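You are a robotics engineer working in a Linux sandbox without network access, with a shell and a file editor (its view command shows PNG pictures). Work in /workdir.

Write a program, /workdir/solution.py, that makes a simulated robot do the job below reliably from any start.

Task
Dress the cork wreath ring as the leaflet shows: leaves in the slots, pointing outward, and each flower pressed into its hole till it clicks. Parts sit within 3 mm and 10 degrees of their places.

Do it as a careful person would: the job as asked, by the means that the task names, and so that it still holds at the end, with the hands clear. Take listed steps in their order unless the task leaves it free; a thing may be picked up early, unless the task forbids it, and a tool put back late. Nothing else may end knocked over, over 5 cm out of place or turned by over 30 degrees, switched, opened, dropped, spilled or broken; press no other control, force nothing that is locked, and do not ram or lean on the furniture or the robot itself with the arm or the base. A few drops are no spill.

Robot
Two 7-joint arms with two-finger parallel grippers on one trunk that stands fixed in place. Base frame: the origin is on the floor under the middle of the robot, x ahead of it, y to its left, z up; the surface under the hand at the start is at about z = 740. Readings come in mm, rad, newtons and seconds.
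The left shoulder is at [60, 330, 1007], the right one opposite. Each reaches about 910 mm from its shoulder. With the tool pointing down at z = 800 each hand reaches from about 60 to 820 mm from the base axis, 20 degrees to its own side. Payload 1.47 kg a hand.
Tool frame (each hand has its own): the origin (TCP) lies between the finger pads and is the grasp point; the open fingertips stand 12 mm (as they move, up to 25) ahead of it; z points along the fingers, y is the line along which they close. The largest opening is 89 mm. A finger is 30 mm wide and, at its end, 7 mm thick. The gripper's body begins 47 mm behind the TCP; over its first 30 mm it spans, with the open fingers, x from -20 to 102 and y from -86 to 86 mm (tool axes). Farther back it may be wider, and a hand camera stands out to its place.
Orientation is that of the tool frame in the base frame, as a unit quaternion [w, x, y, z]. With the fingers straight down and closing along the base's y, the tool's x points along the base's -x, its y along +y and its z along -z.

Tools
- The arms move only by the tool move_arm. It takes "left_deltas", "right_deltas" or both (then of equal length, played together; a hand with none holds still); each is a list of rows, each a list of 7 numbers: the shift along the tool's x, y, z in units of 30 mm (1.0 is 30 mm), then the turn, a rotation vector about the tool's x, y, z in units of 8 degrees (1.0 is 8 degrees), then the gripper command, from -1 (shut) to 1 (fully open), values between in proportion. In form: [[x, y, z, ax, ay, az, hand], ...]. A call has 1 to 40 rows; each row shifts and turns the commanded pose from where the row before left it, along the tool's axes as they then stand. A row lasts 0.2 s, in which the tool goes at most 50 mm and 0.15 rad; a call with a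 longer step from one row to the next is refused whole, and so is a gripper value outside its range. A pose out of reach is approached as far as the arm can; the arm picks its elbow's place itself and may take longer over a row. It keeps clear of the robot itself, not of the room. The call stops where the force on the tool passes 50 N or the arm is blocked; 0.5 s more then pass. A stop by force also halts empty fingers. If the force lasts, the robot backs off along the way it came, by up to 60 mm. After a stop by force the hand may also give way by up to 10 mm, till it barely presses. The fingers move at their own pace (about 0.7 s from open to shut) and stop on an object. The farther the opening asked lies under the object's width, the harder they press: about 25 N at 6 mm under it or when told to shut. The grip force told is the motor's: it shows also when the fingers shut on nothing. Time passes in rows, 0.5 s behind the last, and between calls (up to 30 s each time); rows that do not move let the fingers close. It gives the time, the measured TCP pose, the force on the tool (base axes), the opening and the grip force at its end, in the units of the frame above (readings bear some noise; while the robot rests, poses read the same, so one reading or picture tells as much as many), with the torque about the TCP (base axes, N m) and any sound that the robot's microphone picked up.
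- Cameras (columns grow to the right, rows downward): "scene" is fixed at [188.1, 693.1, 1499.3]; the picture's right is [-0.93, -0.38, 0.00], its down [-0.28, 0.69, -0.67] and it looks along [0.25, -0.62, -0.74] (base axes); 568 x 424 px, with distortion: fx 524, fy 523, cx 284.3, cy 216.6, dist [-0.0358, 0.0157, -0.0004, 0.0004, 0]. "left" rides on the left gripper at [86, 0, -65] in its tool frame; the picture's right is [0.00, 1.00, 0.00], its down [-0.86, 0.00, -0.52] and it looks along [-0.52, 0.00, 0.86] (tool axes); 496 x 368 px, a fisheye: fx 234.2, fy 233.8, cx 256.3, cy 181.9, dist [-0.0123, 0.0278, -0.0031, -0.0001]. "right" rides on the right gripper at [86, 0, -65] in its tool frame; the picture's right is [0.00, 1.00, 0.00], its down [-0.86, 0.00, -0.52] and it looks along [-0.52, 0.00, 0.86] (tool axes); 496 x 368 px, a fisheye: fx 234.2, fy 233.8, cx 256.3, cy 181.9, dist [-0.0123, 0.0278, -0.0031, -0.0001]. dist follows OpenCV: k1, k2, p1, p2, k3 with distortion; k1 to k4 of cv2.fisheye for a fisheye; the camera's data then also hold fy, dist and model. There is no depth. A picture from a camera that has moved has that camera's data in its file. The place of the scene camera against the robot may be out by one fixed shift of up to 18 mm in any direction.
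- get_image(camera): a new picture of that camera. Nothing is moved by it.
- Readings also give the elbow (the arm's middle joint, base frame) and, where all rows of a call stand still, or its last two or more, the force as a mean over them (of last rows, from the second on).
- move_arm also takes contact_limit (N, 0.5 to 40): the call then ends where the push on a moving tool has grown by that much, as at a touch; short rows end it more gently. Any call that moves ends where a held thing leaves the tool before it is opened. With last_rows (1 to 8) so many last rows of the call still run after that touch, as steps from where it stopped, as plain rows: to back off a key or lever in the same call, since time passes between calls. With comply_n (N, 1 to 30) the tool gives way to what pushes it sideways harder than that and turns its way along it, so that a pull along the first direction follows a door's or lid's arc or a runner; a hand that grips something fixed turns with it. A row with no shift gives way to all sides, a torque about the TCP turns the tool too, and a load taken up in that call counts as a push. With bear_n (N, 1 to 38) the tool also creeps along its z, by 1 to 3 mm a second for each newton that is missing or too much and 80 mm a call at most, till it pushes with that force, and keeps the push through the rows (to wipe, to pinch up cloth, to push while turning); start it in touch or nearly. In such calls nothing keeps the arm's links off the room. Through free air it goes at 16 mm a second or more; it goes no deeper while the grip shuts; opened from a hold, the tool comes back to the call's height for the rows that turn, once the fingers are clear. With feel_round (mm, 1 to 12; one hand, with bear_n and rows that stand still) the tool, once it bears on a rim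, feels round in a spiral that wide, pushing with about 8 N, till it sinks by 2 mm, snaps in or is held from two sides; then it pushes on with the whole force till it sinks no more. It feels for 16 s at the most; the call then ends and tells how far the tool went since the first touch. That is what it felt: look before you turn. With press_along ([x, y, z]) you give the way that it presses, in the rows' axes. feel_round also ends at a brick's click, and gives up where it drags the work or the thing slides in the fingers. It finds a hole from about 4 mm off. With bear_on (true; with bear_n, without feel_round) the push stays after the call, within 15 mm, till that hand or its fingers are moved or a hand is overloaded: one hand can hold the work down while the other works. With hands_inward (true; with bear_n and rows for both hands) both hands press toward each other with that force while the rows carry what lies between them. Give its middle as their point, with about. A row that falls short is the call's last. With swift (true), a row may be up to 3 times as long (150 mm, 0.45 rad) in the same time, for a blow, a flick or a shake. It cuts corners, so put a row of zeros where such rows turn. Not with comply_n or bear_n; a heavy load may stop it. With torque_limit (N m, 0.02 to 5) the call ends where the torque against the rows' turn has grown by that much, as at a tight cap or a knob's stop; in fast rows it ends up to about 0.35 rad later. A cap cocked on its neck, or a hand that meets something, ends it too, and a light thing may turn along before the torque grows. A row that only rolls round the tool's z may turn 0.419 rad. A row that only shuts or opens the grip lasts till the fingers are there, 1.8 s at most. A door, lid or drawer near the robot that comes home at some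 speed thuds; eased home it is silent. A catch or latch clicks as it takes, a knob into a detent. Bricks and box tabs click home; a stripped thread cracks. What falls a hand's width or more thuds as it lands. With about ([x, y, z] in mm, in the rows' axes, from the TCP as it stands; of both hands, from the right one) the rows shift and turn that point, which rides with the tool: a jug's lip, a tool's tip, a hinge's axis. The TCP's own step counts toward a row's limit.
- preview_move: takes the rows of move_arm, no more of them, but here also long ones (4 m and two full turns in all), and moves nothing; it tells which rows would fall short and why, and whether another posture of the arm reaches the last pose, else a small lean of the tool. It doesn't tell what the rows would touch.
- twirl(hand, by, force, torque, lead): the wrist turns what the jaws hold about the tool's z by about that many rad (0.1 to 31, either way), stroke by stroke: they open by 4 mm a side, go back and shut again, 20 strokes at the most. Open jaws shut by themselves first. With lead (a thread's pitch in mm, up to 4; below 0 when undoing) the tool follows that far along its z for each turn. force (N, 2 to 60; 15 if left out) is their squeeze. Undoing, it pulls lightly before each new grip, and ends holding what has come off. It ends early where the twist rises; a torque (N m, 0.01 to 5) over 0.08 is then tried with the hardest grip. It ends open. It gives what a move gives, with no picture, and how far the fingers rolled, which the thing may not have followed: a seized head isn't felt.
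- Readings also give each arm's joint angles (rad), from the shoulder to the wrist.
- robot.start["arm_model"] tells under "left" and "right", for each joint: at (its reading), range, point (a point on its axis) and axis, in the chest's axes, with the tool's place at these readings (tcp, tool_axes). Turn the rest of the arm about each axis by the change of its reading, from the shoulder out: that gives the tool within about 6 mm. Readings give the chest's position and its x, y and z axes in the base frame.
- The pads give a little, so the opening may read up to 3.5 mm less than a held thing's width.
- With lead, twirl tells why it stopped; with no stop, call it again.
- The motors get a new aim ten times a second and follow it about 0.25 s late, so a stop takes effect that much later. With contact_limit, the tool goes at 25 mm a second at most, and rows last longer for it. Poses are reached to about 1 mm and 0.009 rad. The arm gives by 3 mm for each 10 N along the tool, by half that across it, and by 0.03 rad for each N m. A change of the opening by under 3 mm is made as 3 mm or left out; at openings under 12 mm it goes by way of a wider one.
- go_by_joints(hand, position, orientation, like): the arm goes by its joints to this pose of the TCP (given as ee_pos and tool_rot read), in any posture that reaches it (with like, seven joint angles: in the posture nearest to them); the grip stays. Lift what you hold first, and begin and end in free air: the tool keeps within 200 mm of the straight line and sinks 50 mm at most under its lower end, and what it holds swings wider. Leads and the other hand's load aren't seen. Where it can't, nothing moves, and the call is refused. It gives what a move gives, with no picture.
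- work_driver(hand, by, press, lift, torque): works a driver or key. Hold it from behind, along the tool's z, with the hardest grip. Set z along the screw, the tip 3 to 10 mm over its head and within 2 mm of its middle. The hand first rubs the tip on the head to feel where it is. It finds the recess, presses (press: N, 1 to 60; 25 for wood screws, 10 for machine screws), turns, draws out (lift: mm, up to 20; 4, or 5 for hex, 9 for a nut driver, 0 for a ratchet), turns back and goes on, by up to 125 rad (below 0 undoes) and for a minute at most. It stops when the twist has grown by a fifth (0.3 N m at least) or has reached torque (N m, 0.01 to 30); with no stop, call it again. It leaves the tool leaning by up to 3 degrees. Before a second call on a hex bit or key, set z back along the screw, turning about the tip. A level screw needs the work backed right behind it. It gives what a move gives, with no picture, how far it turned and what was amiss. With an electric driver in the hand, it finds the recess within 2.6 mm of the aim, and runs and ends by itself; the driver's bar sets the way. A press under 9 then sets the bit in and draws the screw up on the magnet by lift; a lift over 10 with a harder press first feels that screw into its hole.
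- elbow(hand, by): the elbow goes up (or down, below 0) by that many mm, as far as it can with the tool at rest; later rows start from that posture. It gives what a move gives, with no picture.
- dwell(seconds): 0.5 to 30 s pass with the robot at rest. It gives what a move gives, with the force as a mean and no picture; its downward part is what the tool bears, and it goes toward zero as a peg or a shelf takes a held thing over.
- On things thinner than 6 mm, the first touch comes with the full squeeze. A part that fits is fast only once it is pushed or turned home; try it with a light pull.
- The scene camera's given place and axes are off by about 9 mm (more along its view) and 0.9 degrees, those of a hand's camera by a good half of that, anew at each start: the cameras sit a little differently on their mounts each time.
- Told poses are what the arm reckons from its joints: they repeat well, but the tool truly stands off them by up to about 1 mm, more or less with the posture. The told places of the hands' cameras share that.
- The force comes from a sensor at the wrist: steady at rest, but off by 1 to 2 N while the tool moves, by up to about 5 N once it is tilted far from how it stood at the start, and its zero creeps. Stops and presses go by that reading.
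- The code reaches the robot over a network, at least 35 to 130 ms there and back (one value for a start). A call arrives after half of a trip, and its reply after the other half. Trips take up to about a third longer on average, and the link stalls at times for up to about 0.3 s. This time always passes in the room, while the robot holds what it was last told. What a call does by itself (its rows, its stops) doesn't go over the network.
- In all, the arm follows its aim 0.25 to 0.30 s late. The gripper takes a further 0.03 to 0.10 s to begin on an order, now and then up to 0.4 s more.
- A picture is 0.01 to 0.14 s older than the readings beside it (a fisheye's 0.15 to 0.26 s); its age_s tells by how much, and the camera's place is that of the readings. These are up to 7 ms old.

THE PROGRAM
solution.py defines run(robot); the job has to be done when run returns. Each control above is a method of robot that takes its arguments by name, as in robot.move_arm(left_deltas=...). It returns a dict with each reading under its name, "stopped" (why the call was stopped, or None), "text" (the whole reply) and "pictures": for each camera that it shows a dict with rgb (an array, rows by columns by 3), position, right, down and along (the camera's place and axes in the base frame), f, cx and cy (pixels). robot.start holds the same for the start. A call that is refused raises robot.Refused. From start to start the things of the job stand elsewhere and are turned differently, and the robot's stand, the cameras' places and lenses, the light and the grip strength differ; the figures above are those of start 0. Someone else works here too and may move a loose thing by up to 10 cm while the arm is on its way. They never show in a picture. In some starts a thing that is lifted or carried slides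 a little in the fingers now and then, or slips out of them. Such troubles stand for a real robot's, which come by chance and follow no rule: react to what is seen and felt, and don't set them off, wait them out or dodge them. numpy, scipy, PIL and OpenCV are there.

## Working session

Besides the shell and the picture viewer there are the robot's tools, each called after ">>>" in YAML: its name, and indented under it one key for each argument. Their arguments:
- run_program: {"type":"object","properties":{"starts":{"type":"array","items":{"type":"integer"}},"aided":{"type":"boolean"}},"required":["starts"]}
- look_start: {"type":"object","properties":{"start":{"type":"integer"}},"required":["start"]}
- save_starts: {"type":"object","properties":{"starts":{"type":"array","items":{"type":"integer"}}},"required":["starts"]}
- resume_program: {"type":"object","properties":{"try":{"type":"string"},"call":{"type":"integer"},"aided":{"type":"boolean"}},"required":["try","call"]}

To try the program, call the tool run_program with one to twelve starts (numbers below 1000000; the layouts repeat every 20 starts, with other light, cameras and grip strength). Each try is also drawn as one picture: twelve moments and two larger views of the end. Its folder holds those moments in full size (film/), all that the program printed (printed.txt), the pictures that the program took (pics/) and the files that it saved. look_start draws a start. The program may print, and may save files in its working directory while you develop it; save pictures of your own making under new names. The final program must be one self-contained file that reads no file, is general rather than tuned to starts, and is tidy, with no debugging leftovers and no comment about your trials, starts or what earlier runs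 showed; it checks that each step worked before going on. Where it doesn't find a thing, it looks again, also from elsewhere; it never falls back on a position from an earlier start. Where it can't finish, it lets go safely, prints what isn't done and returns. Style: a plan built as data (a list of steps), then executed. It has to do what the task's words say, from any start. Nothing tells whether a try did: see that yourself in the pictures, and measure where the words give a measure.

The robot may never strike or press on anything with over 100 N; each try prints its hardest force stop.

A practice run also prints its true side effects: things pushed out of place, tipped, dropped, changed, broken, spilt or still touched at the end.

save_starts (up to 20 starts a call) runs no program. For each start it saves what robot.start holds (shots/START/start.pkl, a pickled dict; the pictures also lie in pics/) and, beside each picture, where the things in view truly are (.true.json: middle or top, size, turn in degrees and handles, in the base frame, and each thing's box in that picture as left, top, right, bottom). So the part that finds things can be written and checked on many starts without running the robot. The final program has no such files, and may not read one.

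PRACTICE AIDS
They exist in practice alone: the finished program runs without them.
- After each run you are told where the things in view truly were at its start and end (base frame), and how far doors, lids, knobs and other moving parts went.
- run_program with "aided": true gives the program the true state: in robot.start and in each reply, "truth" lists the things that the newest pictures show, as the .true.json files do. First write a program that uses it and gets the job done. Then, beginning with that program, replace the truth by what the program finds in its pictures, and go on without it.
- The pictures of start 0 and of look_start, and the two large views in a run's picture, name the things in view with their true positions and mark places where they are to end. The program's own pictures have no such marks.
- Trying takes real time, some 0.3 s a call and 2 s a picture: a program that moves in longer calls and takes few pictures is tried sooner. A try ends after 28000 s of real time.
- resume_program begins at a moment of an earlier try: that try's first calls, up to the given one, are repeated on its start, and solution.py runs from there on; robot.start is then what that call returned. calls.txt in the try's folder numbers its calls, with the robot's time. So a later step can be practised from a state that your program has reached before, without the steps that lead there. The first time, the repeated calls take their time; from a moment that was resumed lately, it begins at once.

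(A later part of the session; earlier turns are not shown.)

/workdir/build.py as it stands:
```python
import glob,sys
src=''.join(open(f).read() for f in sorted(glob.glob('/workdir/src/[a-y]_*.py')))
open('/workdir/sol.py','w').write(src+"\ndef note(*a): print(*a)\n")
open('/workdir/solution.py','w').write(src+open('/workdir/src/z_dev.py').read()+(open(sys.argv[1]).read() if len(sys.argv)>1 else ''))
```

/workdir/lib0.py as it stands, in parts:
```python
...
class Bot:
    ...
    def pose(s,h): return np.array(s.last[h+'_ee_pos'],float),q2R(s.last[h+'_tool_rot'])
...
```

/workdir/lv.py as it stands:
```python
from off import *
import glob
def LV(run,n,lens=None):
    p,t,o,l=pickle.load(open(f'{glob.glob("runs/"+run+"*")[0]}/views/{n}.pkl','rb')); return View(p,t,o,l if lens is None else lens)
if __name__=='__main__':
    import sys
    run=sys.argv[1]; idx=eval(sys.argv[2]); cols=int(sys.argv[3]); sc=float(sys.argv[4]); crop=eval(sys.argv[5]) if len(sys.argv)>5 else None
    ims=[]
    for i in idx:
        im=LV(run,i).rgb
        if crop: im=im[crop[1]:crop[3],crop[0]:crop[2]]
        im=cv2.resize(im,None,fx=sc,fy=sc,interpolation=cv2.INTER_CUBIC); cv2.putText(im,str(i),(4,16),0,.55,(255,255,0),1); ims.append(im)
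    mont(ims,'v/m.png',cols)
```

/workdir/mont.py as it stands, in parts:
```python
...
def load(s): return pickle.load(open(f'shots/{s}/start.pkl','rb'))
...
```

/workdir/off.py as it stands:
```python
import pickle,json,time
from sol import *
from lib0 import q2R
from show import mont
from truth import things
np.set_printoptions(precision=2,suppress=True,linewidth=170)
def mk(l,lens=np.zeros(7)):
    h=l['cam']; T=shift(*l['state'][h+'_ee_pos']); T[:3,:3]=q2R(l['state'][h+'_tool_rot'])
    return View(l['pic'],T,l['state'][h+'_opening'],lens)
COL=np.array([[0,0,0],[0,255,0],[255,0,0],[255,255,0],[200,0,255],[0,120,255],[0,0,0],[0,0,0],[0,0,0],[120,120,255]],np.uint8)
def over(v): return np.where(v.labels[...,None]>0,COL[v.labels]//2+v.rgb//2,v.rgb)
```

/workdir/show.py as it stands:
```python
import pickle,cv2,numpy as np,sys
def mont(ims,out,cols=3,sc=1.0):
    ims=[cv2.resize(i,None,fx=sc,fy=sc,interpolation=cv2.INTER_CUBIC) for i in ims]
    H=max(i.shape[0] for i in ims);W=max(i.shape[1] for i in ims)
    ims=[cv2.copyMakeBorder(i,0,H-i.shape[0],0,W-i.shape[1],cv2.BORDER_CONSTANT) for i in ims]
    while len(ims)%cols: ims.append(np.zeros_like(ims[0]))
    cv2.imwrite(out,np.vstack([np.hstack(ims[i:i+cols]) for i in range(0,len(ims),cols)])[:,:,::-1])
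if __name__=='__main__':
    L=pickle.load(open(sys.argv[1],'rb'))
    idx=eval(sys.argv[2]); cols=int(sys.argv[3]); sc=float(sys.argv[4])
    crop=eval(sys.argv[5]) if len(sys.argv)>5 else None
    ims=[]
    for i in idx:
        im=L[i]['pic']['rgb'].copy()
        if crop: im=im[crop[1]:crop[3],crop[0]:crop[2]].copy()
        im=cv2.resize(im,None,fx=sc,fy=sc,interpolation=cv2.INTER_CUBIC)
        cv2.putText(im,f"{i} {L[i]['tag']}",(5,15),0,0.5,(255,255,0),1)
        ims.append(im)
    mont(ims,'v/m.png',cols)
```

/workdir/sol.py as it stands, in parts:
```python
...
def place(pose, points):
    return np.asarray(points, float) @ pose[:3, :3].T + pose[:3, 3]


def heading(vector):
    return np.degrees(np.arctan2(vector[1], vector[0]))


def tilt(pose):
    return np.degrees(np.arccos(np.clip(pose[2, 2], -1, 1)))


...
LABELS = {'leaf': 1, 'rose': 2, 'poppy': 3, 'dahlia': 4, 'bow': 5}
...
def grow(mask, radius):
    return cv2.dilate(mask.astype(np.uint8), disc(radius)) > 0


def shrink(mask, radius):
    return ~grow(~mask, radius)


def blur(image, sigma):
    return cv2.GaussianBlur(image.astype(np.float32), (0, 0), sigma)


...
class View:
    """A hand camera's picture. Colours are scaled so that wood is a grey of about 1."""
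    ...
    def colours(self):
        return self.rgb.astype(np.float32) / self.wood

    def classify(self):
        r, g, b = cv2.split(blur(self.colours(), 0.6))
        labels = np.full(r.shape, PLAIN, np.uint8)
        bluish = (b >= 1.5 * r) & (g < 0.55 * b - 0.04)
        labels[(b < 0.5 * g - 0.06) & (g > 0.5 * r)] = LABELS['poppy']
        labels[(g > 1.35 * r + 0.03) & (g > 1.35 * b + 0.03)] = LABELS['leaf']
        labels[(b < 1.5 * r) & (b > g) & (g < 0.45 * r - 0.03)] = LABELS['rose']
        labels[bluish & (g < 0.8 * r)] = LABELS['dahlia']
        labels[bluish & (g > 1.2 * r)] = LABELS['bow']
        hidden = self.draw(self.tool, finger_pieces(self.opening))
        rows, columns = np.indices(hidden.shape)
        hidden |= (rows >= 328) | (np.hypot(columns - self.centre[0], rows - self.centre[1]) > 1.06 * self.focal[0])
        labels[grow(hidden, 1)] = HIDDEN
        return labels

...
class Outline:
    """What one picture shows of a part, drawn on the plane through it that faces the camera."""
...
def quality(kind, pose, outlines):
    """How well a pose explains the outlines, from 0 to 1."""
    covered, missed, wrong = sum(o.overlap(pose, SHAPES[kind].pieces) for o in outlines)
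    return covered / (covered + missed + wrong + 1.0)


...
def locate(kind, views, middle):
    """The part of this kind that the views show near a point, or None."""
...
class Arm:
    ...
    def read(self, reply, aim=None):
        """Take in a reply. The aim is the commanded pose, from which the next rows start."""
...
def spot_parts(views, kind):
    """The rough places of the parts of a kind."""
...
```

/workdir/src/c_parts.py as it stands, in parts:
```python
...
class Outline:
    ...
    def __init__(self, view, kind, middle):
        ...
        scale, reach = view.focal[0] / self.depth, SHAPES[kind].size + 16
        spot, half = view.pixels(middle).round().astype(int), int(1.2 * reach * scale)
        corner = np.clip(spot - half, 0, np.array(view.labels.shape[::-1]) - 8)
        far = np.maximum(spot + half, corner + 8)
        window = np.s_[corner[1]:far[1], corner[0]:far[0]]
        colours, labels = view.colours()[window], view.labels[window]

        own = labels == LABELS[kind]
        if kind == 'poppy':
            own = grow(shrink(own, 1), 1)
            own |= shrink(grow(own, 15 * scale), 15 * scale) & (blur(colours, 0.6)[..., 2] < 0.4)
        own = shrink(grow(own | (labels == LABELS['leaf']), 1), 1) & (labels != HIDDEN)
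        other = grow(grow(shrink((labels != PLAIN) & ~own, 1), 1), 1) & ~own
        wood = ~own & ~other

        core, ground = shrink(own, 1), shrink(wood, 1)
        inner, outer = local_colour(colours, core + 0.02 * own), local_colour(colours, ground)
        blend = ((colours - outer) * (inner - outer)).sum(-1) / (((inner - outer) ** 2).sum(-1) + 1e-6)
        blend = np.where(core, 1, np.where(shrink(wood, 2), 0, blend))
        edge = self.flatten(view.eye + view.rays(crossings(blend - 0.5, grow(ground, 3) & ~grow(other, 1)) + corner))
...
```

View /workdir/v/m.png

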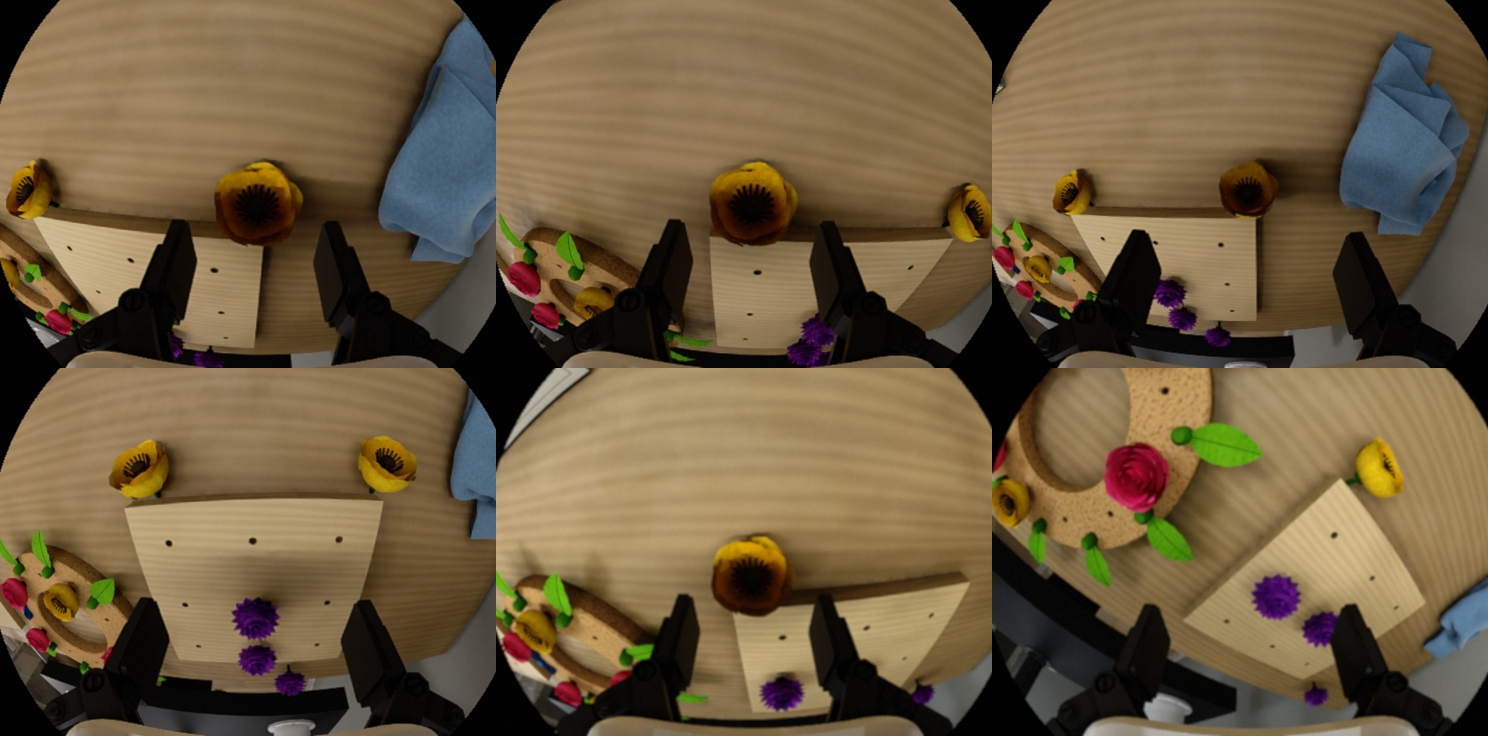

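```bash
cd /workdir; python3 - <<'E'
from lv import *
v=LV('019_start37',135); c=blur(v.colours(),0.6); print(v.wood)
for y in range(160,250,5):
    print(y,' '.join('%4.2f,%4.2f,%4.2f(%d)'%(*c[y,x],v.labels[y,x]) for x in (220,232,245,262,280,294,306)))
v=LV('019_start30',106); c=blur(v.colours(),0.6); print(v.wood)
for y in range(165,252,5):
    print(y,' '.join('%4.2f,%4.2f,%4.2f(%d)'%(*c[y,x],v.labels[y,x]) for x in (220,232,245,262,280,294,306)))
print('cork side',[c[y,x] for y,x in ((215,70),(222,100),(230,120),(240,140))])
E
```

```text
[142. 117.  81.]
160 0.99,0.97,0.95(0) 0.96,0.94,0.91(0) 0.92,0.89,0.83(0) 0.61,0.54,0.31(0) 0.79,0.75,0.69(0) 0.89,0.86,0.81(0) 0.92,0.90,0.86(0)
165 1.01,1.00,0.98(0) 0.93,0.91,0.86(0) 0.68,0.62,0.47(0) 1.33,1.29,0.16(3) 0.37,0.30,0.19(0) 0.79,0.74,0.66(0) 0.86,0.82,0.77(0)
170 1.02,1.01,1.01(0) 0.88,0.83,0.66(0) 0.77,0.59,0.01(3) 1.22,1.06,0.05(3) 0.70,0.57,0.11(3) 0.68,0.62,0.51(0) 0.83,0.79,0.73(0)
175 0.93,0.92,0.88(0) 1.05,0.92,0.04(3) 1.16,0.99,0.03(3) 1.15,0.96,0.02(3) 1.21,1.05,0.08(3) 0.49,0.42,0.29(0) 0.75,0.70,0.63(0)
180 1.01,0.95,0.37(3) 1.07,0.88,0.04(3) 1.05,0.88,0.01(3) 0.98,0.79,0.01(3) 1.26,1.09,0.02(3) 0.31,0.23,0.13(0) 0.46,0.39,0.27(0)
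185 0.92,0.82,0.05(3) 0.92,0.72,0.02(3) 0.90,0.73,0.04(3) 0.31,0.15,0.00(3) 1.18,1.02,0.10(3) 0.72,0.61,0.14(3) 0.34,0.26,0.17(0)
190 0.78,0.62,0.04(3) 0.55,0.31,0.00(3) 0.42,0.28,0.07(3) 0.16,0.06,0.00(0) 0.64,0.41,0.00(3) 0.63,0.49,0.00(3) 0.31,0.24,0.14(0)
195 0.57,0.35,0.01(3) 0.47,0.22,0.01(0) 0.10,0.03,0.00(0) 0.09,0.04,0.00(0) 0.56,0.32,0.00(3) 0.55,0.39,0.00(3) 0.27,0.21,0.13(0)
200 0.42,0.18,0.01(0) 0.35,0.12,0.00(0) 0.08,0.02,0.01(0) 0.05,0.04,0.02(0) 0.46,0.22,0.01(0) 0.49,0.32,0.01(3) 0.23,0.18,0.10(0)
205 0.33,0.13,0.00(0) 0.26,0.07,0.00(0) 0.06,0.03,0.02(0) 0.04,0.03,0.01(0) 0.35,0.14,0.00(0) 0.46,0.24,0.01(3) 0.22,0.16,0.09(0)
210 0.28,0.11,0.00(0) 0.31,0.09,0.00(0) 0.06,0.03,0.02(0) 0.02,0.01,0.00(0) 0.34,0.11,0.01(0) 0.50,0.25,0.03(3) 0.24,0.17,0.10(0)
215 0.31,0.12,0.00(0) 0.34,0.11,0.00(0) 0.07,0.01,0.00(0) 0.01,0.01,0.00(0) 0.23,0.06,0.00(0) 0.47,0.25,0.01(3) 0.23,0.17,0.10(0)
220 0.36,0.15,0.02(0) 0.36,0.12,0.01(0) 0.07,0.01,0.00(0) 0.05,0.01,0.00(0) 0.27,0.09,0.00(0) 0.38,0.18,0.00(0) 0.28,0.21,0.13(0)
225 0.42,0.19,0.02(0) 0.44,0.18,0.01(0) 0.22,0.07,0.00(0) 0.17,0.05,0.01(0) 0.37,0.13,0.00(0) 0.35,0.25,0.14(0) 0.36,0.28,0.18(0)
230 0.45,0.27,0.09(0) 0.44,0.19,0.03(0) 0.27,0.09,0.00(0) 0.26,0.07,0.00(0) 0.30,0.10,0.00(0) 0.39,0.30,0.21(0) 0.41,0.32,0.22(0)
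235 0.47,0.36,0.17(0) 0.30,0.10,0.00(0) 0.36,0.13,0.00(0) 0.34,0.12,0.03(0) 0.26,0.08,0.00(0) 0.38,0.30,0.19(0) 0.41,0.33,0.22(0)
240 0.95,0.97,0.95(0) 0.59,0.48,0.37(0) 0.26,0.08,0.00(0) 0.19,0.06,0.01(0) 0.38,0.18,0.02(0) 0.45,0.38,0.26(0) 0.48,0.41,0.28(0)
245 1.02,1.04,1.06(0) 0.97,1.00,1.01(0) 0.61,0.52,0.38(0) 0.43,0.31,0.18(0) 0.43,0.35,0.25(0) 0.46,0.38,0.25(0) 0.48,0.41,0.27(0)
[165. 140.  96.]
165 1.04,1.03,1.03(0) 1.00,0.99,0.97(0) 0.94,0.91,0.88(0) 0.62,0.55,0.44(0) 0.80,0.75,0.65(0) 0.88,0.82,0.74(0) 0.89,0.85,0.78(0)
170 1.07,1.06,1.07(0) 0.91,0.88,0.87(0) 0.67,0.63,0.53(0) 1.06,0.98,0.21(3) 0.66,0.61,0.48(0) 0.83,0.77,0.69(0) 0.87,0.82,0.75(0)
175 1.02,1.02,1.02(0) 0.96,0.89,0.56(0) 1.26,1.11,0.16(3) 0.94,0.79,0.01(3) 0.74,0.66,0.31(0) 0.80,0.74,0.65(0) 0.87,0.82,0.75(0)
180 0.95,0.93,0.88(0) 1.17,1.05,0.05(3) 1.27,1.10,0.03(3) 1.24,1.07,0.04(3) 1.03,0.90,0.11(3) 0.73,0.68,0.56(0) 0.81,0.76,0.68(0)
185 1.02,0.98,0.64(0) 1.13,0.97,0.02(3) 1.06,0.89,0.05(3) 1.08,0.89,0.01(3) 1.20,1.01,0.06(3) 0.60,0.53,0.40(0) 0.68,0.62,0.49(0)
190 1.04,0.97,0.31(3) 0.94,0.75,0.03(3) 0.64,0.45,0.01(3) 0.72,0.55,0.02(3) 1.05,0.85,0.02(3) 0.51,0.44,0.32(0) 0.62,0.57,0.42(0)
195 0.77,0.66,0.10(3) 0.65,0.43,0.03(3) 0.34,0.20,0.05(0) 0.43,0.28,0.09(0) 0.74,0.51,0.00(3) 0.50,0.39,0.19(0) 0.57,0.51,0.36(0)
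200 0.41,0.24,0.00(3) 0.49,0.27,0.00(3) 0.09,0.03,0.00(0) 0.09,0.04,0.00(0) 0.53,0.29,0.00(3) 0.52,0.35,0.06(3) 0.52,0.44,0.30(0)
205 0.40,0.21,0.01(3) 0.39,0.18,0.00(0) 0.06,0.03,0.01(0) 0.06,0.04,0.02(0) 0.39,0.17,0.00(0) 0.47,0.29,0.00(3) 0.45,0.38,0.26(0)
210 0.40,0.19,0.01(0) 0.34,0.14,0.02(0) 0.07,0.03,0.02(0) 0.05,0.03,0.02(0) 0.34,0.13,0.00(0) 0.39,0.23,0.00(3) 0.49,0.42,0.31(0)
215 0.43,0.20,0.02(0) 0.29,0.11,0.00(0) 0.04,0.01,0.00(0) 0.02,0.02,0.01(0) 0.32,0.12,0.00(0) 0.37,0.20,0.01(3) 0.45,0.39,0.28(0)
220 0.41,0.19,0.00(0) 0.30,0.12,0.01(0) 0.09,0.03,0.00(0) 0.03,0.01,0.00(0) 0.35,0.13,0.00(0) 0.29,0.16,0.04(0) 0.31,0.25,0.18(0)
225 0.35,0.16,0.01(0) 0.34,0.14,0.00(0) 0.15,0.05,0.00(0) 0.07,0.02,0.00(0) 0.38,0.15,0.02(0) 0.20,0.13,0.05(0) 0.20,0.13,0.07(0)
230 0.36,0.20,0.08(0) 0.38,0.15,0.02(0) 0.18,0.06,0.00(0) 0.16,0.05,0.00(0) 0.36,0.15,0.00(0) 0.20,0.13,0.05(0) 0.26,0.18,0.09(0)
235 0.79,0.75,0.73(0) 0.25,0.09,0.00(0) 0.28,0.10,0.01(0) 0.25,0.10,0.00(0) 0.26,0.11,0.00(0) 0.24,0.16,0.06(0) 0.30,0.23,0.12(0)
240 0.78,0.75,0.70(0) 0.31,0.18,0.06(0) 0.20,0.07,0.00(0) 0.23,0.09,0.01(0) 0.47,0.39,0.33(0) 0.88,0.90,0.89(0) 0.89,0.90,0.90(0)
245 0.75,0.71,0.64(0) 0.64,0.60,0.49(0) 0.55,0.51,0.46(0) 0.21,0.09,0.02(0) 0.94,0.97,0.97(0) 0.92,0.94,0.93(0) 0.93,0.95,0.94(0)
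250 0.81,0.78,0.73(0) 0.71,0.67,0.58(0) 1.00,1.05,1.07(0) 0.89,0.91,0.91(0) 0.98,1.01,1.01(0) 1.00,1.03,1.04(0) 1.01,1.04,1.05(0)
cork side [array([0.23, 0.17, 0.05], dtype=float32), array([0.53, 0.47, 0.31], dtype=float32), array([0.84, 0.82, 0.77], dtype=float32), array([0.88, 0.85, 0.79], dtype=float32)]
```

```bash
cd /workdir; cp sol.py sol_old.py; cat > sub.py <<'E'
def sub(f,a,b):
    f='/workdir/src/'+f; s=open(f).read(); assert s.count(a)==1,(f,a,s.count(a)); open(f,'w').write(s.replace(a,b))
E
python3 - <<'E'
from sub import sub
sub('b_view.py',"""        labels[(b < 0.5 * g - 0.06) & (g > 0.5 * r)] = LABELS['poppy']
""","""        brown = (b < 0.12 * r - 0.01) & (g > 0.22 * r) & (g < 0.55 * r)  # a poppy's cup in its own shade
        labels[(b < 0.5 * g - 0.06) & (g > 0.5 * r) | brown] = LABELS['poppy']
""")
E
python3 build.py
cat > t38.py <<'E'
import sys,re,glob,pickle,numpy as np,sol,sol_old
np.set_printoptions(precision=1,suppress=True)
def L(m,d,n):
    p,t,o,l=pickle.load(open(f'{d}/views/{n}.pkl','rb')); return m.View(p,t,o,l)
for d in sorted(glob.glob('runs/019*')):
    lines=open(d+'/log.txt').read().split('\n'); cnt=0
    for i,l in enumerate(lines):
        m=re.match(r'\d+s p(\d+) part poppy \[(.*?)\] (\S+)',l)
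        if not m: continue
        n=int(m[1]); at=np.array(m[2].split(),float); tl=float(m[3])
        if tl<10 and cnt>0: continue
        cnt+=1
        if cnt>7 and n!=237: continue
        out=[]
        for mod in (sol_old,sol):
            vs=[L(mod,d,k) for k in (n-2,n-1,n)]
            cand=sorted(mod.spot_parts(vs,'poppy'),key=lambda c:np.linalg.norm(c[:2]-at[:2]))
            p=mod.locate('poppy',vs,cand[0] if cand else at+(0,0,20))
            q=None
            if 'still' in lines[i+1]:
                v=L(mod,d,n+1); q=round(mod.quality('poppy',p.pose,[mod.Outline(v,'poppy',mod.place(p.pose,(0,0,21)))]),2)
            out.append(f'{p.pose[:3,3]} t{mod.tilt(p.pose):.0f} h{mod.heading(p.pose[:,2]):.0f} q{p.quality:.2f} s{q}')
        print(d[-7:],n,' | '.join(out))
E
python3 t38.py
```

```text
start20 107 [ 479.1 -425.8  757.4] t0 h34 q0.96 s0.95 | [ 479.1 -425.8  757.4] t0 h34 q0.96 s0.97
start20 120 [ 528.2 -252.4  747.9] t54 h-1 q0.96 s0.91 | [ 528.2 -252.4  747.9] t54 h-1 q0.96 s0.91
start21 110 [ 441.8 -356.4  758.8] t0 h-38 q0.96 s0.89 | [ 441.8 -356.4  758.8] t0 h-39 q0.96 s0.96
start22 98 [ 522.6 -250.9  758.2] t0 h81 q0.98 s0.83 | [ 522.6 -250.9  758.2] t0 h81 q0.97 s0.98
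start23 109 [ 529.2 -425.8  758.4] t0 h7 q0.92 s0.86 | [ 529.1 -425.7  758.5] t0 h21 q0.96 s0.88
start23 119 [ 575.5 -353.8  748.5] t54 h-47 q0.92 s0.96 | [ 575.3 -353.9  748.9] t54 h-46 q0.97 s0.95
start28 102 [ 482.8 -316.7  758.2] t0 h-44 q0.97 s0.72 | [ 482.8 -316.7  758.1] t0 h-44 q0.97 s0.98
start30 95 [ 581.3 -443.6  754.2] t0 h-57 q0.94 s0.93 | [ 581.3 -443.5  754.3] t0 h-38 q0.95 s0.94
start30 105 [ 628.4 -204.   748.7] t54 h-4 q0.96 s0.39 | [ 628.4 -203.8  748.7] t54 h-4 q0.96 s0.97
start30 120 [ 628.7 -204.6  747.8] t54 h-2 q0.96 s0.38 | [ 628.7 -204.4  748. ] t54 h-2 q0.97 s0.97
start30 133 [ 628.9 -204.1  747.4] t54 h-2 q0.95 s0.41 | [ 628.9 -204.1  747.5] t54 h-3 q0.97 s0.97
start30 148 [ 628.7 -204.3  747.8] t54 h-2 q0.96 s0.4 | [ 628.7 -204.3  747.9] t54 h-2 q0.97 s0.97
start31 102 [ 479.1 -125.9  757.7] t0 h-59 q0.98 s0.97 | [ 479.1 -125.9  757.7] t0 h-59 q0.98 s0.97
start31 122 [ 589.2 -351.7  761.3] t88 h-67 q0.74 sNone | [ 589.3 -351.4  761.9] t88 h-66 q0.90 sNone
start31 130 [ 590.2 -351.   760.8] t88 h-66 q0.71 s0.63 | [ 590.2 -350.8  760.9] t89 h-66 q0.82 s0.92
start31 134 [ 472.5 -268.5  766.6] t54 h102 q0.97 s0.94 | [ 472.5 -268.5  766.6] t54 h102 q0.97 s0.94
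start32 97 [ 652.6 -271.   757.9] t0 h-7 q0.97 sNone | [ 652.6 -271.   757.9] t0 h-7 q0.97 sNone
start34 206 [ 553.7 -108.1  757.5] t0 h-47 q0.96 s0.98 | [ 553.7 -108.1  757.5] t0 h-47 q0.96 s0.98
start35 103 [ 580.7 -475.3  757.4] t0 h80 q0.95 s0.89 | [ 580.8 -475.3  757.5] t0 h93 q0.96 s0.96
start36 108 [ 499.8 -411.6  757.9] t0 h118 q0.96 s0.85 | [ 499.8 -411.6  757.9] t0 h118 q0.96 s0.97
start37 123 [ 550.4 -393.4  754.2] t0 h59 q0.96 s0.88 | [ 550.4 -393.4  754.2] t0 h64 q0.96 s0.96
start37 128 [ 680.  -354.7  747.7] t54 h2 q0.93 sNone | [ 679.8 -354.9  748.5] t54 h2 q0.96 sNone
start37 131 [ 679.4 -165.3  749.2] t54 h6 q0.96 sNone | [ 679.3 -165.2  749.2] t54 h6 q0.96 sNone
start37 134 [ 679.9 -354.9  748.5] t54 h2 q0.94 s0.41 | [ 679.9 -355.1  749. ] t54 h3 q0.97 s0.95
start37 147 [ 680.  -355.5  748.4] t54 h3 q0.92 sNone | [ 680.  -355.5  748.6] t54 h3 q0.97 sNone
start37 150 [ 679.3 -165.2  748.6] t54 h6 q0.94 sNone | [ 679.2 -165.   748.9] t54 h5 q0.96 sNone
start37 153 [ 680.1 -355.8  748.2] t54 h4 q0.89 s0.42 | [ 680.1 -355.6  748.2] t54 h3 q0.97 s0.95
start37 237 [ 713.4 -365.3  745.2] t54 h142 q0.72 s0.76 | [ 680.2 -355.8  748.2] t54 h3 q0.97 s0.97
```

```bash
cd /workdir; cat > t39.py <<'E'
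import sys,re,glob,pickle,numpy as np,sol,sol_old,cv2
from show import mont
def L(m,d,n):
    p,t,o,l=pickle.load(open(f'{d}/views/{n}.pkl','rb')); return m.View(p,t,o,l)
worst=[]
for d in sorted(glob.glob('runs/019*')+glob.glob('runs/017*')):
    n=len(glob.glob(d+'/views/*.pkl')); tot=[];dm=0
    for k in range(0,n,5):
        a,b=L(sol_old,d,k),L(sol,d,k)
        new=(b.labels==3)&(a.labels!=3)
        far=new&~sol.grow(sol.grow(sol.shrink(a.labels==3,1),3),35)
        solid=sol.shrink(far,1).sum()
        tot.append((solid,far.sum(),k)); worst.append((solid,far.sum(),d,k))
    print(d,sorted(tot)[-2:])
worst.sort(reverse=True); ims=[]
for s,f,d,k in worst[:6]:
    a,b=L(sol_old,d,k),L(sol,d,k); im=b.rgb.copy(); im[(b.labels==3)&(a.labels!=3)]=(0,255,255); ims.append(im)
mont(ims,'v/m.png',3)
E
python3 t39.py
```

```text
runs/017_start1 [(np.int64(2), np.int64(26), 50), (np.int64(2), np.int64(30), 25)]
runs/017_start10 [(np.int64(1), np.int64(47), 60), (np.int64(1), np.int64(58), 50)]
runs/017_start11 [(np.int64(1), np.int64(24), 35), (np.int64(1), np.int64(30), 25)]
runs/017_start13 [(np.int64(1), np.int64(42), 60), (np.int64(2), np.int64(24), 70)]
runs/017_start18 [(np.int64(2), np.int64(10), 105), (np.int64(3), np.int64(75), 30)]
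runs/017_start19 [(np.int64(1), np.int64(28), 70), (np.int64(1), np.int64(35), 100)]
runs/017_start3 [(np.int64(1), np.int64(22), 75), (np.int64(1), np.int64(33), 55)]
runs/017_start4 [(np.int64(0), np.int64(30), 30), (np.int64(4), np.int64(48), 25)]
runs/017_start5 [(np.int64(0), np.int64(71), 50), (np.int64(1), np.int64(51), 25)]
runs/017_start6 [(np.int64(1), np.int64(25), 5), (np.int64(1), np.int64(31), 60)]
runs/017_start7 [(np.int64(3), np.int64(45), 95), (np.int64(4), np.int64(37), 65)]
runs/017_start9 [(np.int64(0), np.int64(25), 25), (np.int64(0), np.int64(31), 50)]
runs/019_start20 [(np.int64(0), np.int64(32), 5), (np.int64(1), np.int64(48), 25)]
runs/019_start21 [(np.int64(1), np.int64(59), 50), (np.int64(4), np.int64(71), 25)]
runs/019_start22 [(np.int64(2), np.int64(43), 100), (np.int64(2), np.int64(49), 115)]
runs/019_start23 [(np.int64(0), np.int64(17), 25), (np.int64(1), np.int64(25), 45)]
runs/019_start28 [(np.int64(2), np.int64(24), 50), (np.int64(9), np.int64(147), 125)]
runs/019_start30 [(np.int64(0), np.int64(21), 25), (np.int64(1), np.int64(28), 30)]
runs/019_start31 [(np.int64(2), np.int64(22), 75), (np.int64(6), np.int64(68), 30)]
runs/019_start32 [(np.int64(0), np.int64(19), 5), (np.int64(0), np.int64(39), 45)]
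runs/019_start34 [(np.int64(1), np.int64(26), 160), (np.int64(1), np.int64(30), 50)]
runs/019_start35 [(np.int64(2), np.int64(44), 25), (np.int64(4), np.int64(42), 5)]
runs/019_start36 [(np.int64(0), np.int64(34), 120), (np.int64(1), np.int64(22), 55)]
runs/019_start37 [(np.int64(1), np.int64(24), 5), (np.int64(2), np.int64(66), 30)]
```

View /workdir/v/m.png

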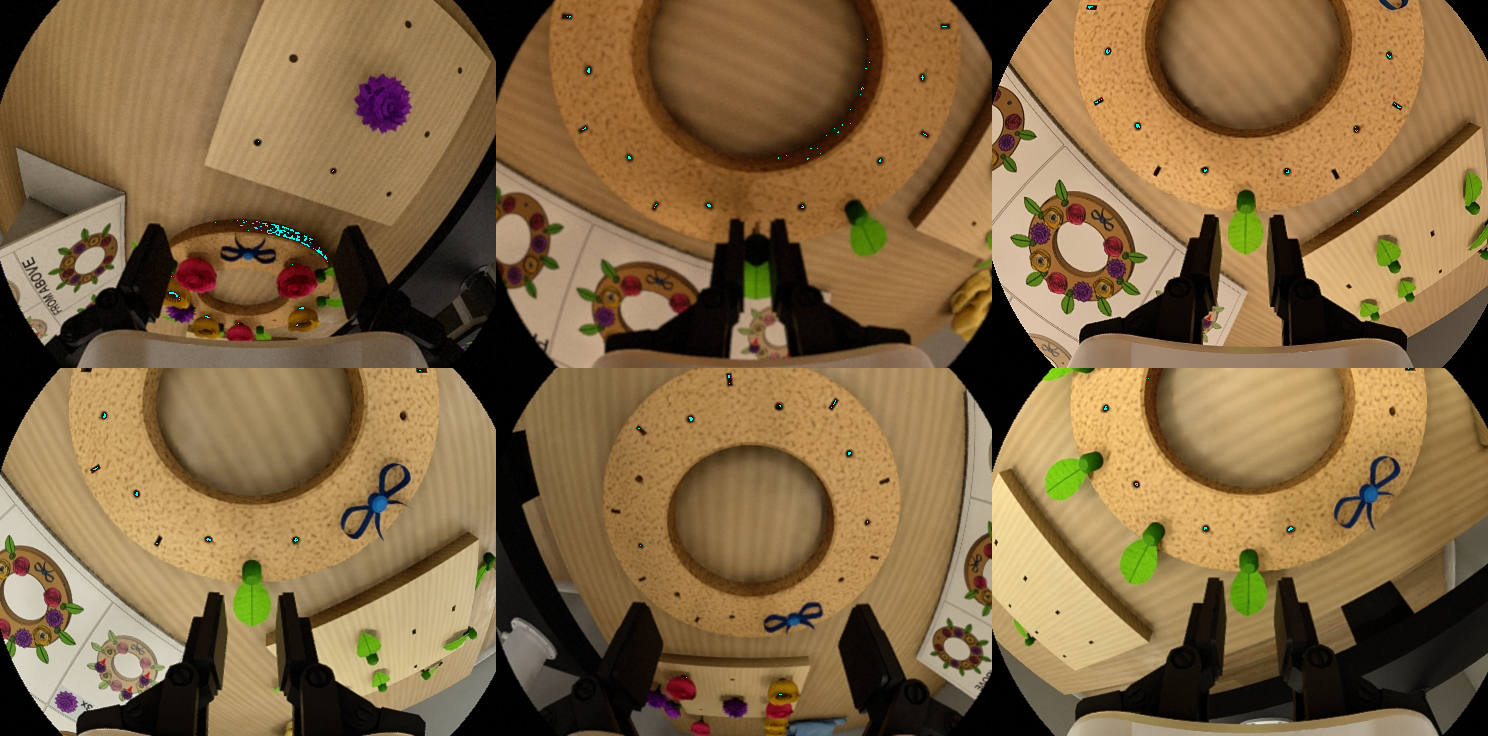

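```bash
cd /workdir; python3 - <<'E'
from sub import sub
sub('b_view.py',"""        brown = (b < 0.12 * r - 0.01) & (g > 0.22 * r) & (g < 0.55 * r)  # a poppy's cup in its own shade
        labels[(b < 0.5 * g - 0.06) & (g > 0.5 * r) | brown] = LABELS['poppy']
""","""        labels[(b < 0.5 * g - 0.06) & (g > 0.5 * r)] = LABELS['poppy']
""")
sub('c_parts.py',"""        if kind == 'poppy':
            own = grow(shrink(own, 1), 1)
            own |= shrink(grow(own, 15 * scale), 15 * scale) & (blur(colours, 0.6)[..., 2] < 0.4)
""","""        if kind == 'poppy':  # its cup is brown in the shade, and black in the middle
            r, g, b = cv2.split(blur(colours, 0.6))
            brown = (b < 0.12 * r - 0.01) & (g > 0.22 * r) & (g < 0.55 * r)
            own = grow(shrink(own, 1), 1) | brown & grow(shrink(own | brown, 2), 3)
            own |= shrink(grow(own, 15 * scale), 15 * scale) & (b < 0.4)
""")
E
python3 build.py; python3 t38.py | cut -c1-150
```

```text
start20 107 [ 479.1 -425.8  757.4] t0 h34 q0.96 s0.95 | [ 479.1 -425.8  757.4] t0 h31 q0.96 s0.97
start20 120 [ 528.2 -252.4  747.9] t54 h-1 q0.96 s0.91 | [ 528.2 -252.4  747.9] t54 h-1 q0.96 s0.91
start21 110 [ 441.8 -356.4  758.8] t0 h-38 q0.96 s0.89 | [ 441.8 -356.4  758.8] t0 h-38 q0.96 s0.95
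start22 98 [ 522.6 -250.9  758.2] t0 h81 q0.98 s0.83 | [ 522.6 -250.9  758.2] t0 h81 q0.98 s0.98
start23 109 [ 529.2 -425.8  758.4] t0 h7 q0.92 s0.86 | [ 529.2 -425.7  758.5] t0 h18 q0.96 s0.88
start23 119 [ 575.5 -353.8  748.5] t54 h-47 q0.92 s0.96 | [ 575.4 -353.9  748.9] t54 h-46 q0.97 s0.95
start28 102 [ 482.8 -316.7  758.2] t0 h-44 q0.97 s0.72 | [ 482.8 -316.7  758.2] t0 h-44 q0.97 s0.97
start30 95 [ 581.3 -443.6  754.2] t0 h-57 q0.94 s0.93 | [ 581.3 -443.5  754.3] t0 h-38 q0.95 s0.94
start30 105 [ 628.4 -204.   748.7] t54 h-4 q0.96 s0.39 | [ 628.4 -204.   748.7] t54 h-4 q0.96 s0.97
start30 120 [ 628.7 -204.6  747.8] t54 h-2 q0.96 s0.38 | [ 628.7 -204.4  748. ] t54 h-2 q0.97 s0.97
start30 133 [ 628.9 -204.1  747.4] t54 h-2 q0.95 s0.41 | [ 628.9 -204.   747.5] t54 h-3 q0.96 s0.97
start30 148 [ 628.7 -204.3  747.8] t54 h-2 q0.96 s0.4 | [ 628.7 -204.3  747.9] t54 h-2 q0.97 s0.97
start31 102 [ 479.1 -125.9  757.7] t0 h-59 q0.98 s0.97 | [ 479.1 -125.9  757.7] t0 h-59 q0.98 s0.97
start31 122 [ 589.2 -351.7  761.3] t88 h-67 q0.74 sNone | [ 589.4 -351.4  761.8] t88 h-67 q0.87 sNone
start31 130 [ 590.2 -351.   760.8] t88 h-66 q0.71 s0.63 | [ 590.3 -350.9  760.7] t88 h-66 q0.73 s0.75
start31 134 [ 472.5 -268.5  766.6] t54 h102 q0.97 s0.94 | [ 472.5 -268.5  766.6] t54 h102 q0.97 s0.94
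start32 97 [ 652.6 -271.   757.9] t0 h-7 q0.97 sNone | [ 652.6 -271.   757.9] t0 h-7 q0.97 sNone
start34 206 [ 553.7 -108.1  757.5] t0 h-47 q0.96 s0.98 | [ 553.7 -108.1  757.5] t0 h-47 q0.96 s0.98
start35 103 [ 580.7 -475.3  757.4] t0 h80 q0.95 s0.89 | [ 580.8 -475.3  757.5] t0 h93 q0.96 s0.96
start36 108 [ 499.8 -411.6  757.9] t0 h118 q0.96 s0.85 | [ 499.8 -411.6  757.9] t0 h118 q0.96 s0.97
start37 123 [ 550.4 -393.4  754.2] t0 h59 q0.96 s0.88 | [ 550.4 -393.3  754.2] t0 h72 q0.96 s0.96
start37 128 [ 680.  -354.7  747.7] t54 h2 q0.93 sNone | [ 679.8 -354.9  748.5] t54 h2 q0.96 sNone
start37 131 [ 679.4 -165.3  749.2] t54 h6 q0.96 sNone | [ 679.2 -165.2  749.1] t54 h6 q0.97 sNone
start37 134 [ 679.9 -354.9  748.5] t54 h2 q0.94 s0.41 | [ 679.9 -355.1  749. ] t54 h3 q0.96 s0.95
start37 147 [ 680.  -355.5  748.4] t54 h3 q0.92 sNone | [ 680.  -355.5  748.6] t54 h3 q0.97 sNone
start37 150 [ 679.3 -165.2  748.6] t54 h6 q0.94 sNone | [ 679.2 -165.   748.9] t54 h5 q0.96 sNone
start37 153 [ 680.1 -355.8  748.2] t54 h4 q0.89 s0.42 | [ 680.1 -355.6  748.1] t54 h3 q0.97 s0.95
start37 237 [ 713.4 -365.3  745.2] t54 h142 q0.72 s0.76 | [ 680.2 -355.8  748.3] t54 h3 q0.96 s0.97
```

```bash
cd /workdir; grep -n -B3 -A12 "TROUBLE" runs/019_start34*/log.txt | cut -c1-220 | sed -n 1,130p; cat runs/019_start34*/stops.txt | cut -c1-250 | head -30
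```

```text
91-575s p69 part leaf [604.7 401.4 753.2] 172.80 -0.01 104.55 0.95 None
92-583s p70 still 0.85 [-7.1 -1.0 104.5] 0.42
93-588s p70 grip 2.80 [0.5 -0.1 0.4] [0.2 0.2 -0.3]
94:604s p70 TROUBLE put the right arm did not get through: stopped in row 4 (right hand): the arm was blocked; the commanded pose is now the measured one 
95-627s p70 laid [470.0 490.0 761.7] 172.00 30.00 -1.35
96-639s p71 ring [439.1 126.7] 84.10
97-688s p81 board [442.5 430.0] -1.50 0.84
98-688s p81 board [475.0 -177.5] -3.00 0.70
99-688s p81 loose ((l [468.0 490.0] 0) (r [345.0 -250.0] 0) (r [552.0 -180.0] 0) (r [405.0 -100.0] 0) (p [555.0 -105.0] 0) (p [475.0 -348.0] 0) (p [302.0 -178.0] 0) (p [680.0 698.0] 0) (p [625.0 678.0] 0) (d [475.0 -178.
100-707s p84 part leaf [489.6 503.9 772.0] 172.30 -0.03 -149.91 0.92 None
101-714s p85 still 0.91 [2.5 -7.3 -150.0] 0.04
102-718s p85 grip 2.80 [0.5 -0.2 0.3] [-0.2 0.0 -0.3]
103:744s p85 TROUBLE put the right arm did not get through: stopped in row 4 (right hand): the arm was blocked; the commanded pose is now the measured one 
104-766s p85 laid [470.0 490.0 761.7] 172.00 30.00 -1.13
105-779s p86 ring [439.2 126.6] 84.08
106-820s p94 board [442.5 430.0] -1.50 0.81
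107-820s p94 board [475.0 -177.5] -3.00 0.70
108-820s p94 loose ((l [468.0 488.0] 0) (r [345.0 -250.0] 0) (r [550.0 -182.0] 0) (r [402.0 -100.0] 0) (p [472.0 -345.0] 0) (p [555.0 -108.0] 0) (p [300.0 -175.0] 0) (p [680.0 700.0] 0) (p [630.0 680.0] 0) (d [475.0 -178
109-837s p97 part leaf [489.9 502.5 771.8] 172.08 -0.03 -150.04 0.92 None
110-844s p98 still 0.91 [2.6 -7.5 -150.1] 0.04
111-848s p98 grip 2.80 [0.1 0.1 0.0] [-0.3 0.3 0.5]
112:872s p98 TROUBLE put the right arm did not get through: stopped in row 4 (right hand): the arm was blocked; the commanded pose is now the measured one 
113-895s p98 laid [470.0 490.0 761.7] 172.00 30.00 -1.28
114-907s p99 ring [439.2 126.4] 84.14
115-957s p109 board [442.5 430.0] -1.50 0.84
116-957s p109 board [475.0 -177.5] -3.00 0.70
117-957s p109 loose ((l [465.0 488.0] 0) (l [872.0 240.0] 0) (r [345.0 -248.0] 0) (r [550.0 -182.0] 0) (r [402.0 -100.0] 0) (p [555.0 -105.0] 0) (p [475.0 -345.0] 0) (p [302.0 -178.0] 0) (p [685.0 700.0] 0) (p [628.0 680
118-976s p112 part leaf [489.3 502.8 772.1] 172.33 -0.00 -149.90 0.93 None
119-981s p113 still 0.91 [3.7 -6.7 -149.9] 0.04
120-985s p113 grip 2.80 [-0.2 -0.5 0.3] [0.0 -0.4 -0.1]
121:1010s p113 TROUBLE put the right arm did not get through: stopped in row 4 (right hand): the arm was blocked; the commanded pose is now the measured one 
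122-1020s p114 ring [439.2 126.5] 84.11
123-1049s p119 part rose [550.0 -182.8 758.0] 0.04 0.00 -53.69 0.97 (0.23 [9.0 15.6 150.0])
124-1066s p119 drag [-16.5 -24.1] [-28.9 -42.3] [0.8 1.9 0.7]
125-1072s p120 ring [424.3 104.3] 85.59
126-1083s p123 part rose [550.1 -181.8 758.3] 0.02 -0.00 161.59 0.97 (0.31 [12.7 12.7 135.0])
127-1089s p124 still 0.96 [12.7 12.7 135.0] 0.31
128-1093s p124 grip 44.40 [0.0 -0.4 0.1] [-0.3 0.2 0.0]
129-1109s p125 held [-0.3 0.2 0.0] [0.0 2.0 -0.0]
130-1109s p125 try hole 9 0
131-1115s p125   push 3 [0.4 0.3 -3.2] [-0.8 0.1 -0.2] False
132-1117s p125   push 6 [0.1 -0.0 -2.4] [-1.3 -0.3 0.2] False
133-1120s p126 held [-0.8 -0.6 -0.0] [-0.0 0.0 -0.0]
--
155-1249s p140 UNSEEN True False
156-1251s p141 held [0.3 0.0 0.0] [0.0 -1.0 -0.0]
157-1251s p141 UNSEEN True False
158:1251s p141 TROUBLE put hole 5 and the rose could not be lined up 
159-1266s p141 laid [512.5 -242.5 779.4] 54.00 150.00 -0.29
160-1278s p142 ring [424.6 103.9] 85.41
161-1314s p150 board [442.5 430.0] -1.50 0.81
162-1314s p150 board [475.0 -177.5] -3.00 0.77
163-1314s p150 loose ((l [420.0 0.0] 0) (r [510.0 -240.0] 0) (p [475.0 -345.0] 0) (p [555.0 -108.0] 0) (p [300.0 -178.0] 0) (p [682.0 702.0] 0) (p [630.0 680.0] 0) (d [475.0 -178.0] 0) (d [478.0 -102.0] 0) (d [392.0 -355
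164-1333s p153 part rose [524.7 -249.6 766.9] 53.89 -0.07 148.29 0.96 (0.22 [-18.9 -30.5 148.3])
165-1341s p154 still 0.97 [-18.9 -30.5 148.3] 0.22
166-1345s p154 grip 43.20 [-0.5 0.3 0.3] [0.1 0.1 -0.1]
167-1360s p155 held [-3.5 -0.4 -0.0] [0.0 1.0 -0.0]
168-1360s p155 UNSEEN True False
169-1362s p156 held [0.1 -0.1 -0.0] [0.0 -0.0 -0.0]
170-1362s p156 UNSEEN True False
--
175-1383s p159 UNSEEN True False
176-1385s p160 held [0.4 -0.1 0.0] [-0.0 -1.0 0.0]
177-1385s p160 UNSEEN True False
178:1385s p160 TROUBLE put hole 5 and the rose could not be lined up 
179-1403s p160 laid [512.5 -242.5 779.4] 54.00 -120.00 1.36
180-1416s p161 ring [424.4 103.7] 85.41
181-1464s p171 board [442.5 430.0] -1.50 0.84
182-1464s p171 board [475.0 -177.5] -3.00 0.77
183-1464s p171 loose ((l [422.0 0.0] 0) (r [512.0 -245.0] 0) (p [475.0 -348.0] 0) (p [555.0 -105.0] 0) (p [302.0 -178.0] 0) (p [680.0 698.0] 0) (p [625.0 678.0] 0) (d [475.0 -178.0] 0) (d [480.0 -102.0] 0) (d [395.0 -352
184-1483s p174 part rose [520.1 -228.8 766.5] 53.92 -0.00 -119.89 0.95 (0.25 [31.1 -17.9 -119.9])
185-1490s p175 still 0.96 [31.1 -17.9 -119.9] 0.25
186-1495s p175 grip 43.70 [0.2 -0.7 -0.3] [0.6 0.1 -0.4]
187-1511s p176 held [-2.6 -1.0 0.0] [0.0 1.0 -0.0]
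188-1511s p176 UNSEEN True False
189-1513s p177 held [-0.3 0.1 -0.0] [-0.0 0.0 0.0]
190-1513s p177 UNSEEN True False
--
195-1534s p180 UNSEEN True False
196-1536s p181 held [0.9 -0.2 -0.0] [-0.0 -1.0 0.0]
197-1536s p181 UNSEEN True False
198:1536s p181 TROUBLE put hole 5 and the rose could not be lined up 
199-1553s p181 laid [512.5 -242.5 779.4] 54.00 -120.00 0.94
200-1567s p182 ring [424.9 103.9] 85.37
201-1602s p190 board [442.5 430.0] -1.50 0.81
202-1602s p190 board [475.0 -177.5] -3.00 0.77
203-1602s p190 loose ((l [420.0 0.0] 0) (r [515.0 -245.0] 0) (p [555.0 -105.0] 0) (p [472.0 -348.0] 0) (p [300.0 -175.0] 0) (p [680.0 702.0] 0) (p [630.0 680.0] 0) (d [475.0 -178.0] 0) (d [478.0 -102.0] 0) (d [392.0 -355
204-1620s p193 part rose [521.4 -227.7 766.8] 54.11 -0.01 -118.93 0.94 (0.26 [31.6 -17.5 -118.9])
205-1627s p194 still 0.96 [31.6 -17.5 -118.9] 0.26
206-1632s p194 grip 43.70 [0.2 -1.0 -0.3] [0.4 0.3 0.2]
207-1648s p195 held [-2.6 -0.9 0.0] [-0.0 1.0 0.0]
208-1648s p195 UNSEEN True False
209-1650s p196 held [0.1 -0.3 -0.0] [-0.0 0.0 -0.0]
210-1650s p196 UNSEEN True False
--
215-1671s p199 UNSEEN True False
216-1673s p200 held [0.4 -0.2 0.0] [0.0 -1.0 0.0]
217-1673s p200 UNSEEN True False
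218:1673s p200 TROUBLE put hole 5 and the rose could not be lined up 
219-1682s p201 ring [424.7 103.7] 85.33
220-1706s p206 part poppy [553.7 -108.1 757.5] 0.08 0.00 -47.10 0.96 (0.03 [-9.0 15.5 -150.0])
221-1711s p207 still 0.98 [-9.0 15.5 -150.0] 0.03
222-1716s p207 grip 44.40 [-0.1 -1.0 0.1] [0.0 -0.1 -0.1]
223-1734s p208 held [1.4 0.3 0.0] [-0.0 2.0 -0.0]
224-1734s p208 try hole 7 0
225-1741s p208   push 3 [0.8 -0.2 -3.1] [0.5 0.2 0.4] False
226-1744s p208   push 6 [-0.1 0.3 -10.9] [0.2 -0.5 -0.2] False
227-1747s p208   push 8 [0.6 0.0 -14.0] [-0.6 -0.1 4.2] False
228-1749s p208   push 13 [0.7 0.1 -14.7] [-2.6 -1.6 9.2] True
229-1764s p211 part poppy [473.7 -341.9 754.8] 0.03 -0.00 128.29 0.96 (0.01 [0.0 18.0 180.0])
230-1771s p212 still 0.87 [0.0 18.0 180.0] 0.01
603s stopped (right hand): the arm was blocked (forearm on something outside); the commanded pose is now the measured one | ['the right forearm leant on something, up to 58 N', 'hardest press of base, trunk or arm so far: 57 N', 'stops so far: 1']
604s stopped in row 4 (right hand): the arm was blocked; the commanded pose is now the measured one | ['the right forearm leant on something, up to 23 N', 'hardest press of base, trunk or arm so far: 57 N', 'stops so far: 2']
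742s stopped (right hand): the arm was blocked (forearm on something outside); the commanded pose is now the measured one | ['the right forearm leant on something, up to 211 N', 'hardest press of base, trunk or arm so far: 210 N', 'stops so far: 3']
744s stopped in row 4 (right hand): the arm was blocked; the commanded pose is now the measured one | ['the right forearm leant on something, up to 27 N', 'hardest press of base, trunk or arm so far: 210 N', 'stops so far: 4']
870s stopped (right hand): the arm was blocked; the commanded pose is now the measured one | ['the right forearm leant on something, up to 180 N', 'hardest press of base, trunk or arm so far: 210 N', 'stops so far: 5']
872s stopped in row 4 (right hand): the arm was blocked; the commanded pose is now the measured one | ['the right forearm leant on something, up to 18 N', 'hardest press of base, trunk or arm so far: 210 N', 'stops so far: 6']
1007s stopped (right hand): the arm was blocked (forearm on something outside); the commanded pose is now the measured one | ['the right forearm leant on something, up to 56 N', 'hardest press of base, trunk or arm so far: 210 N', 'stops so far: 7']
1010s stopped in row 4 (right hand): the arm was blocked; the commanded pose is now the measured one | ['the right forearm leant on something, up to 47 N', 'hardest press of base, trunk or arm so far: 210 N', 'stops so far: 8']
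```

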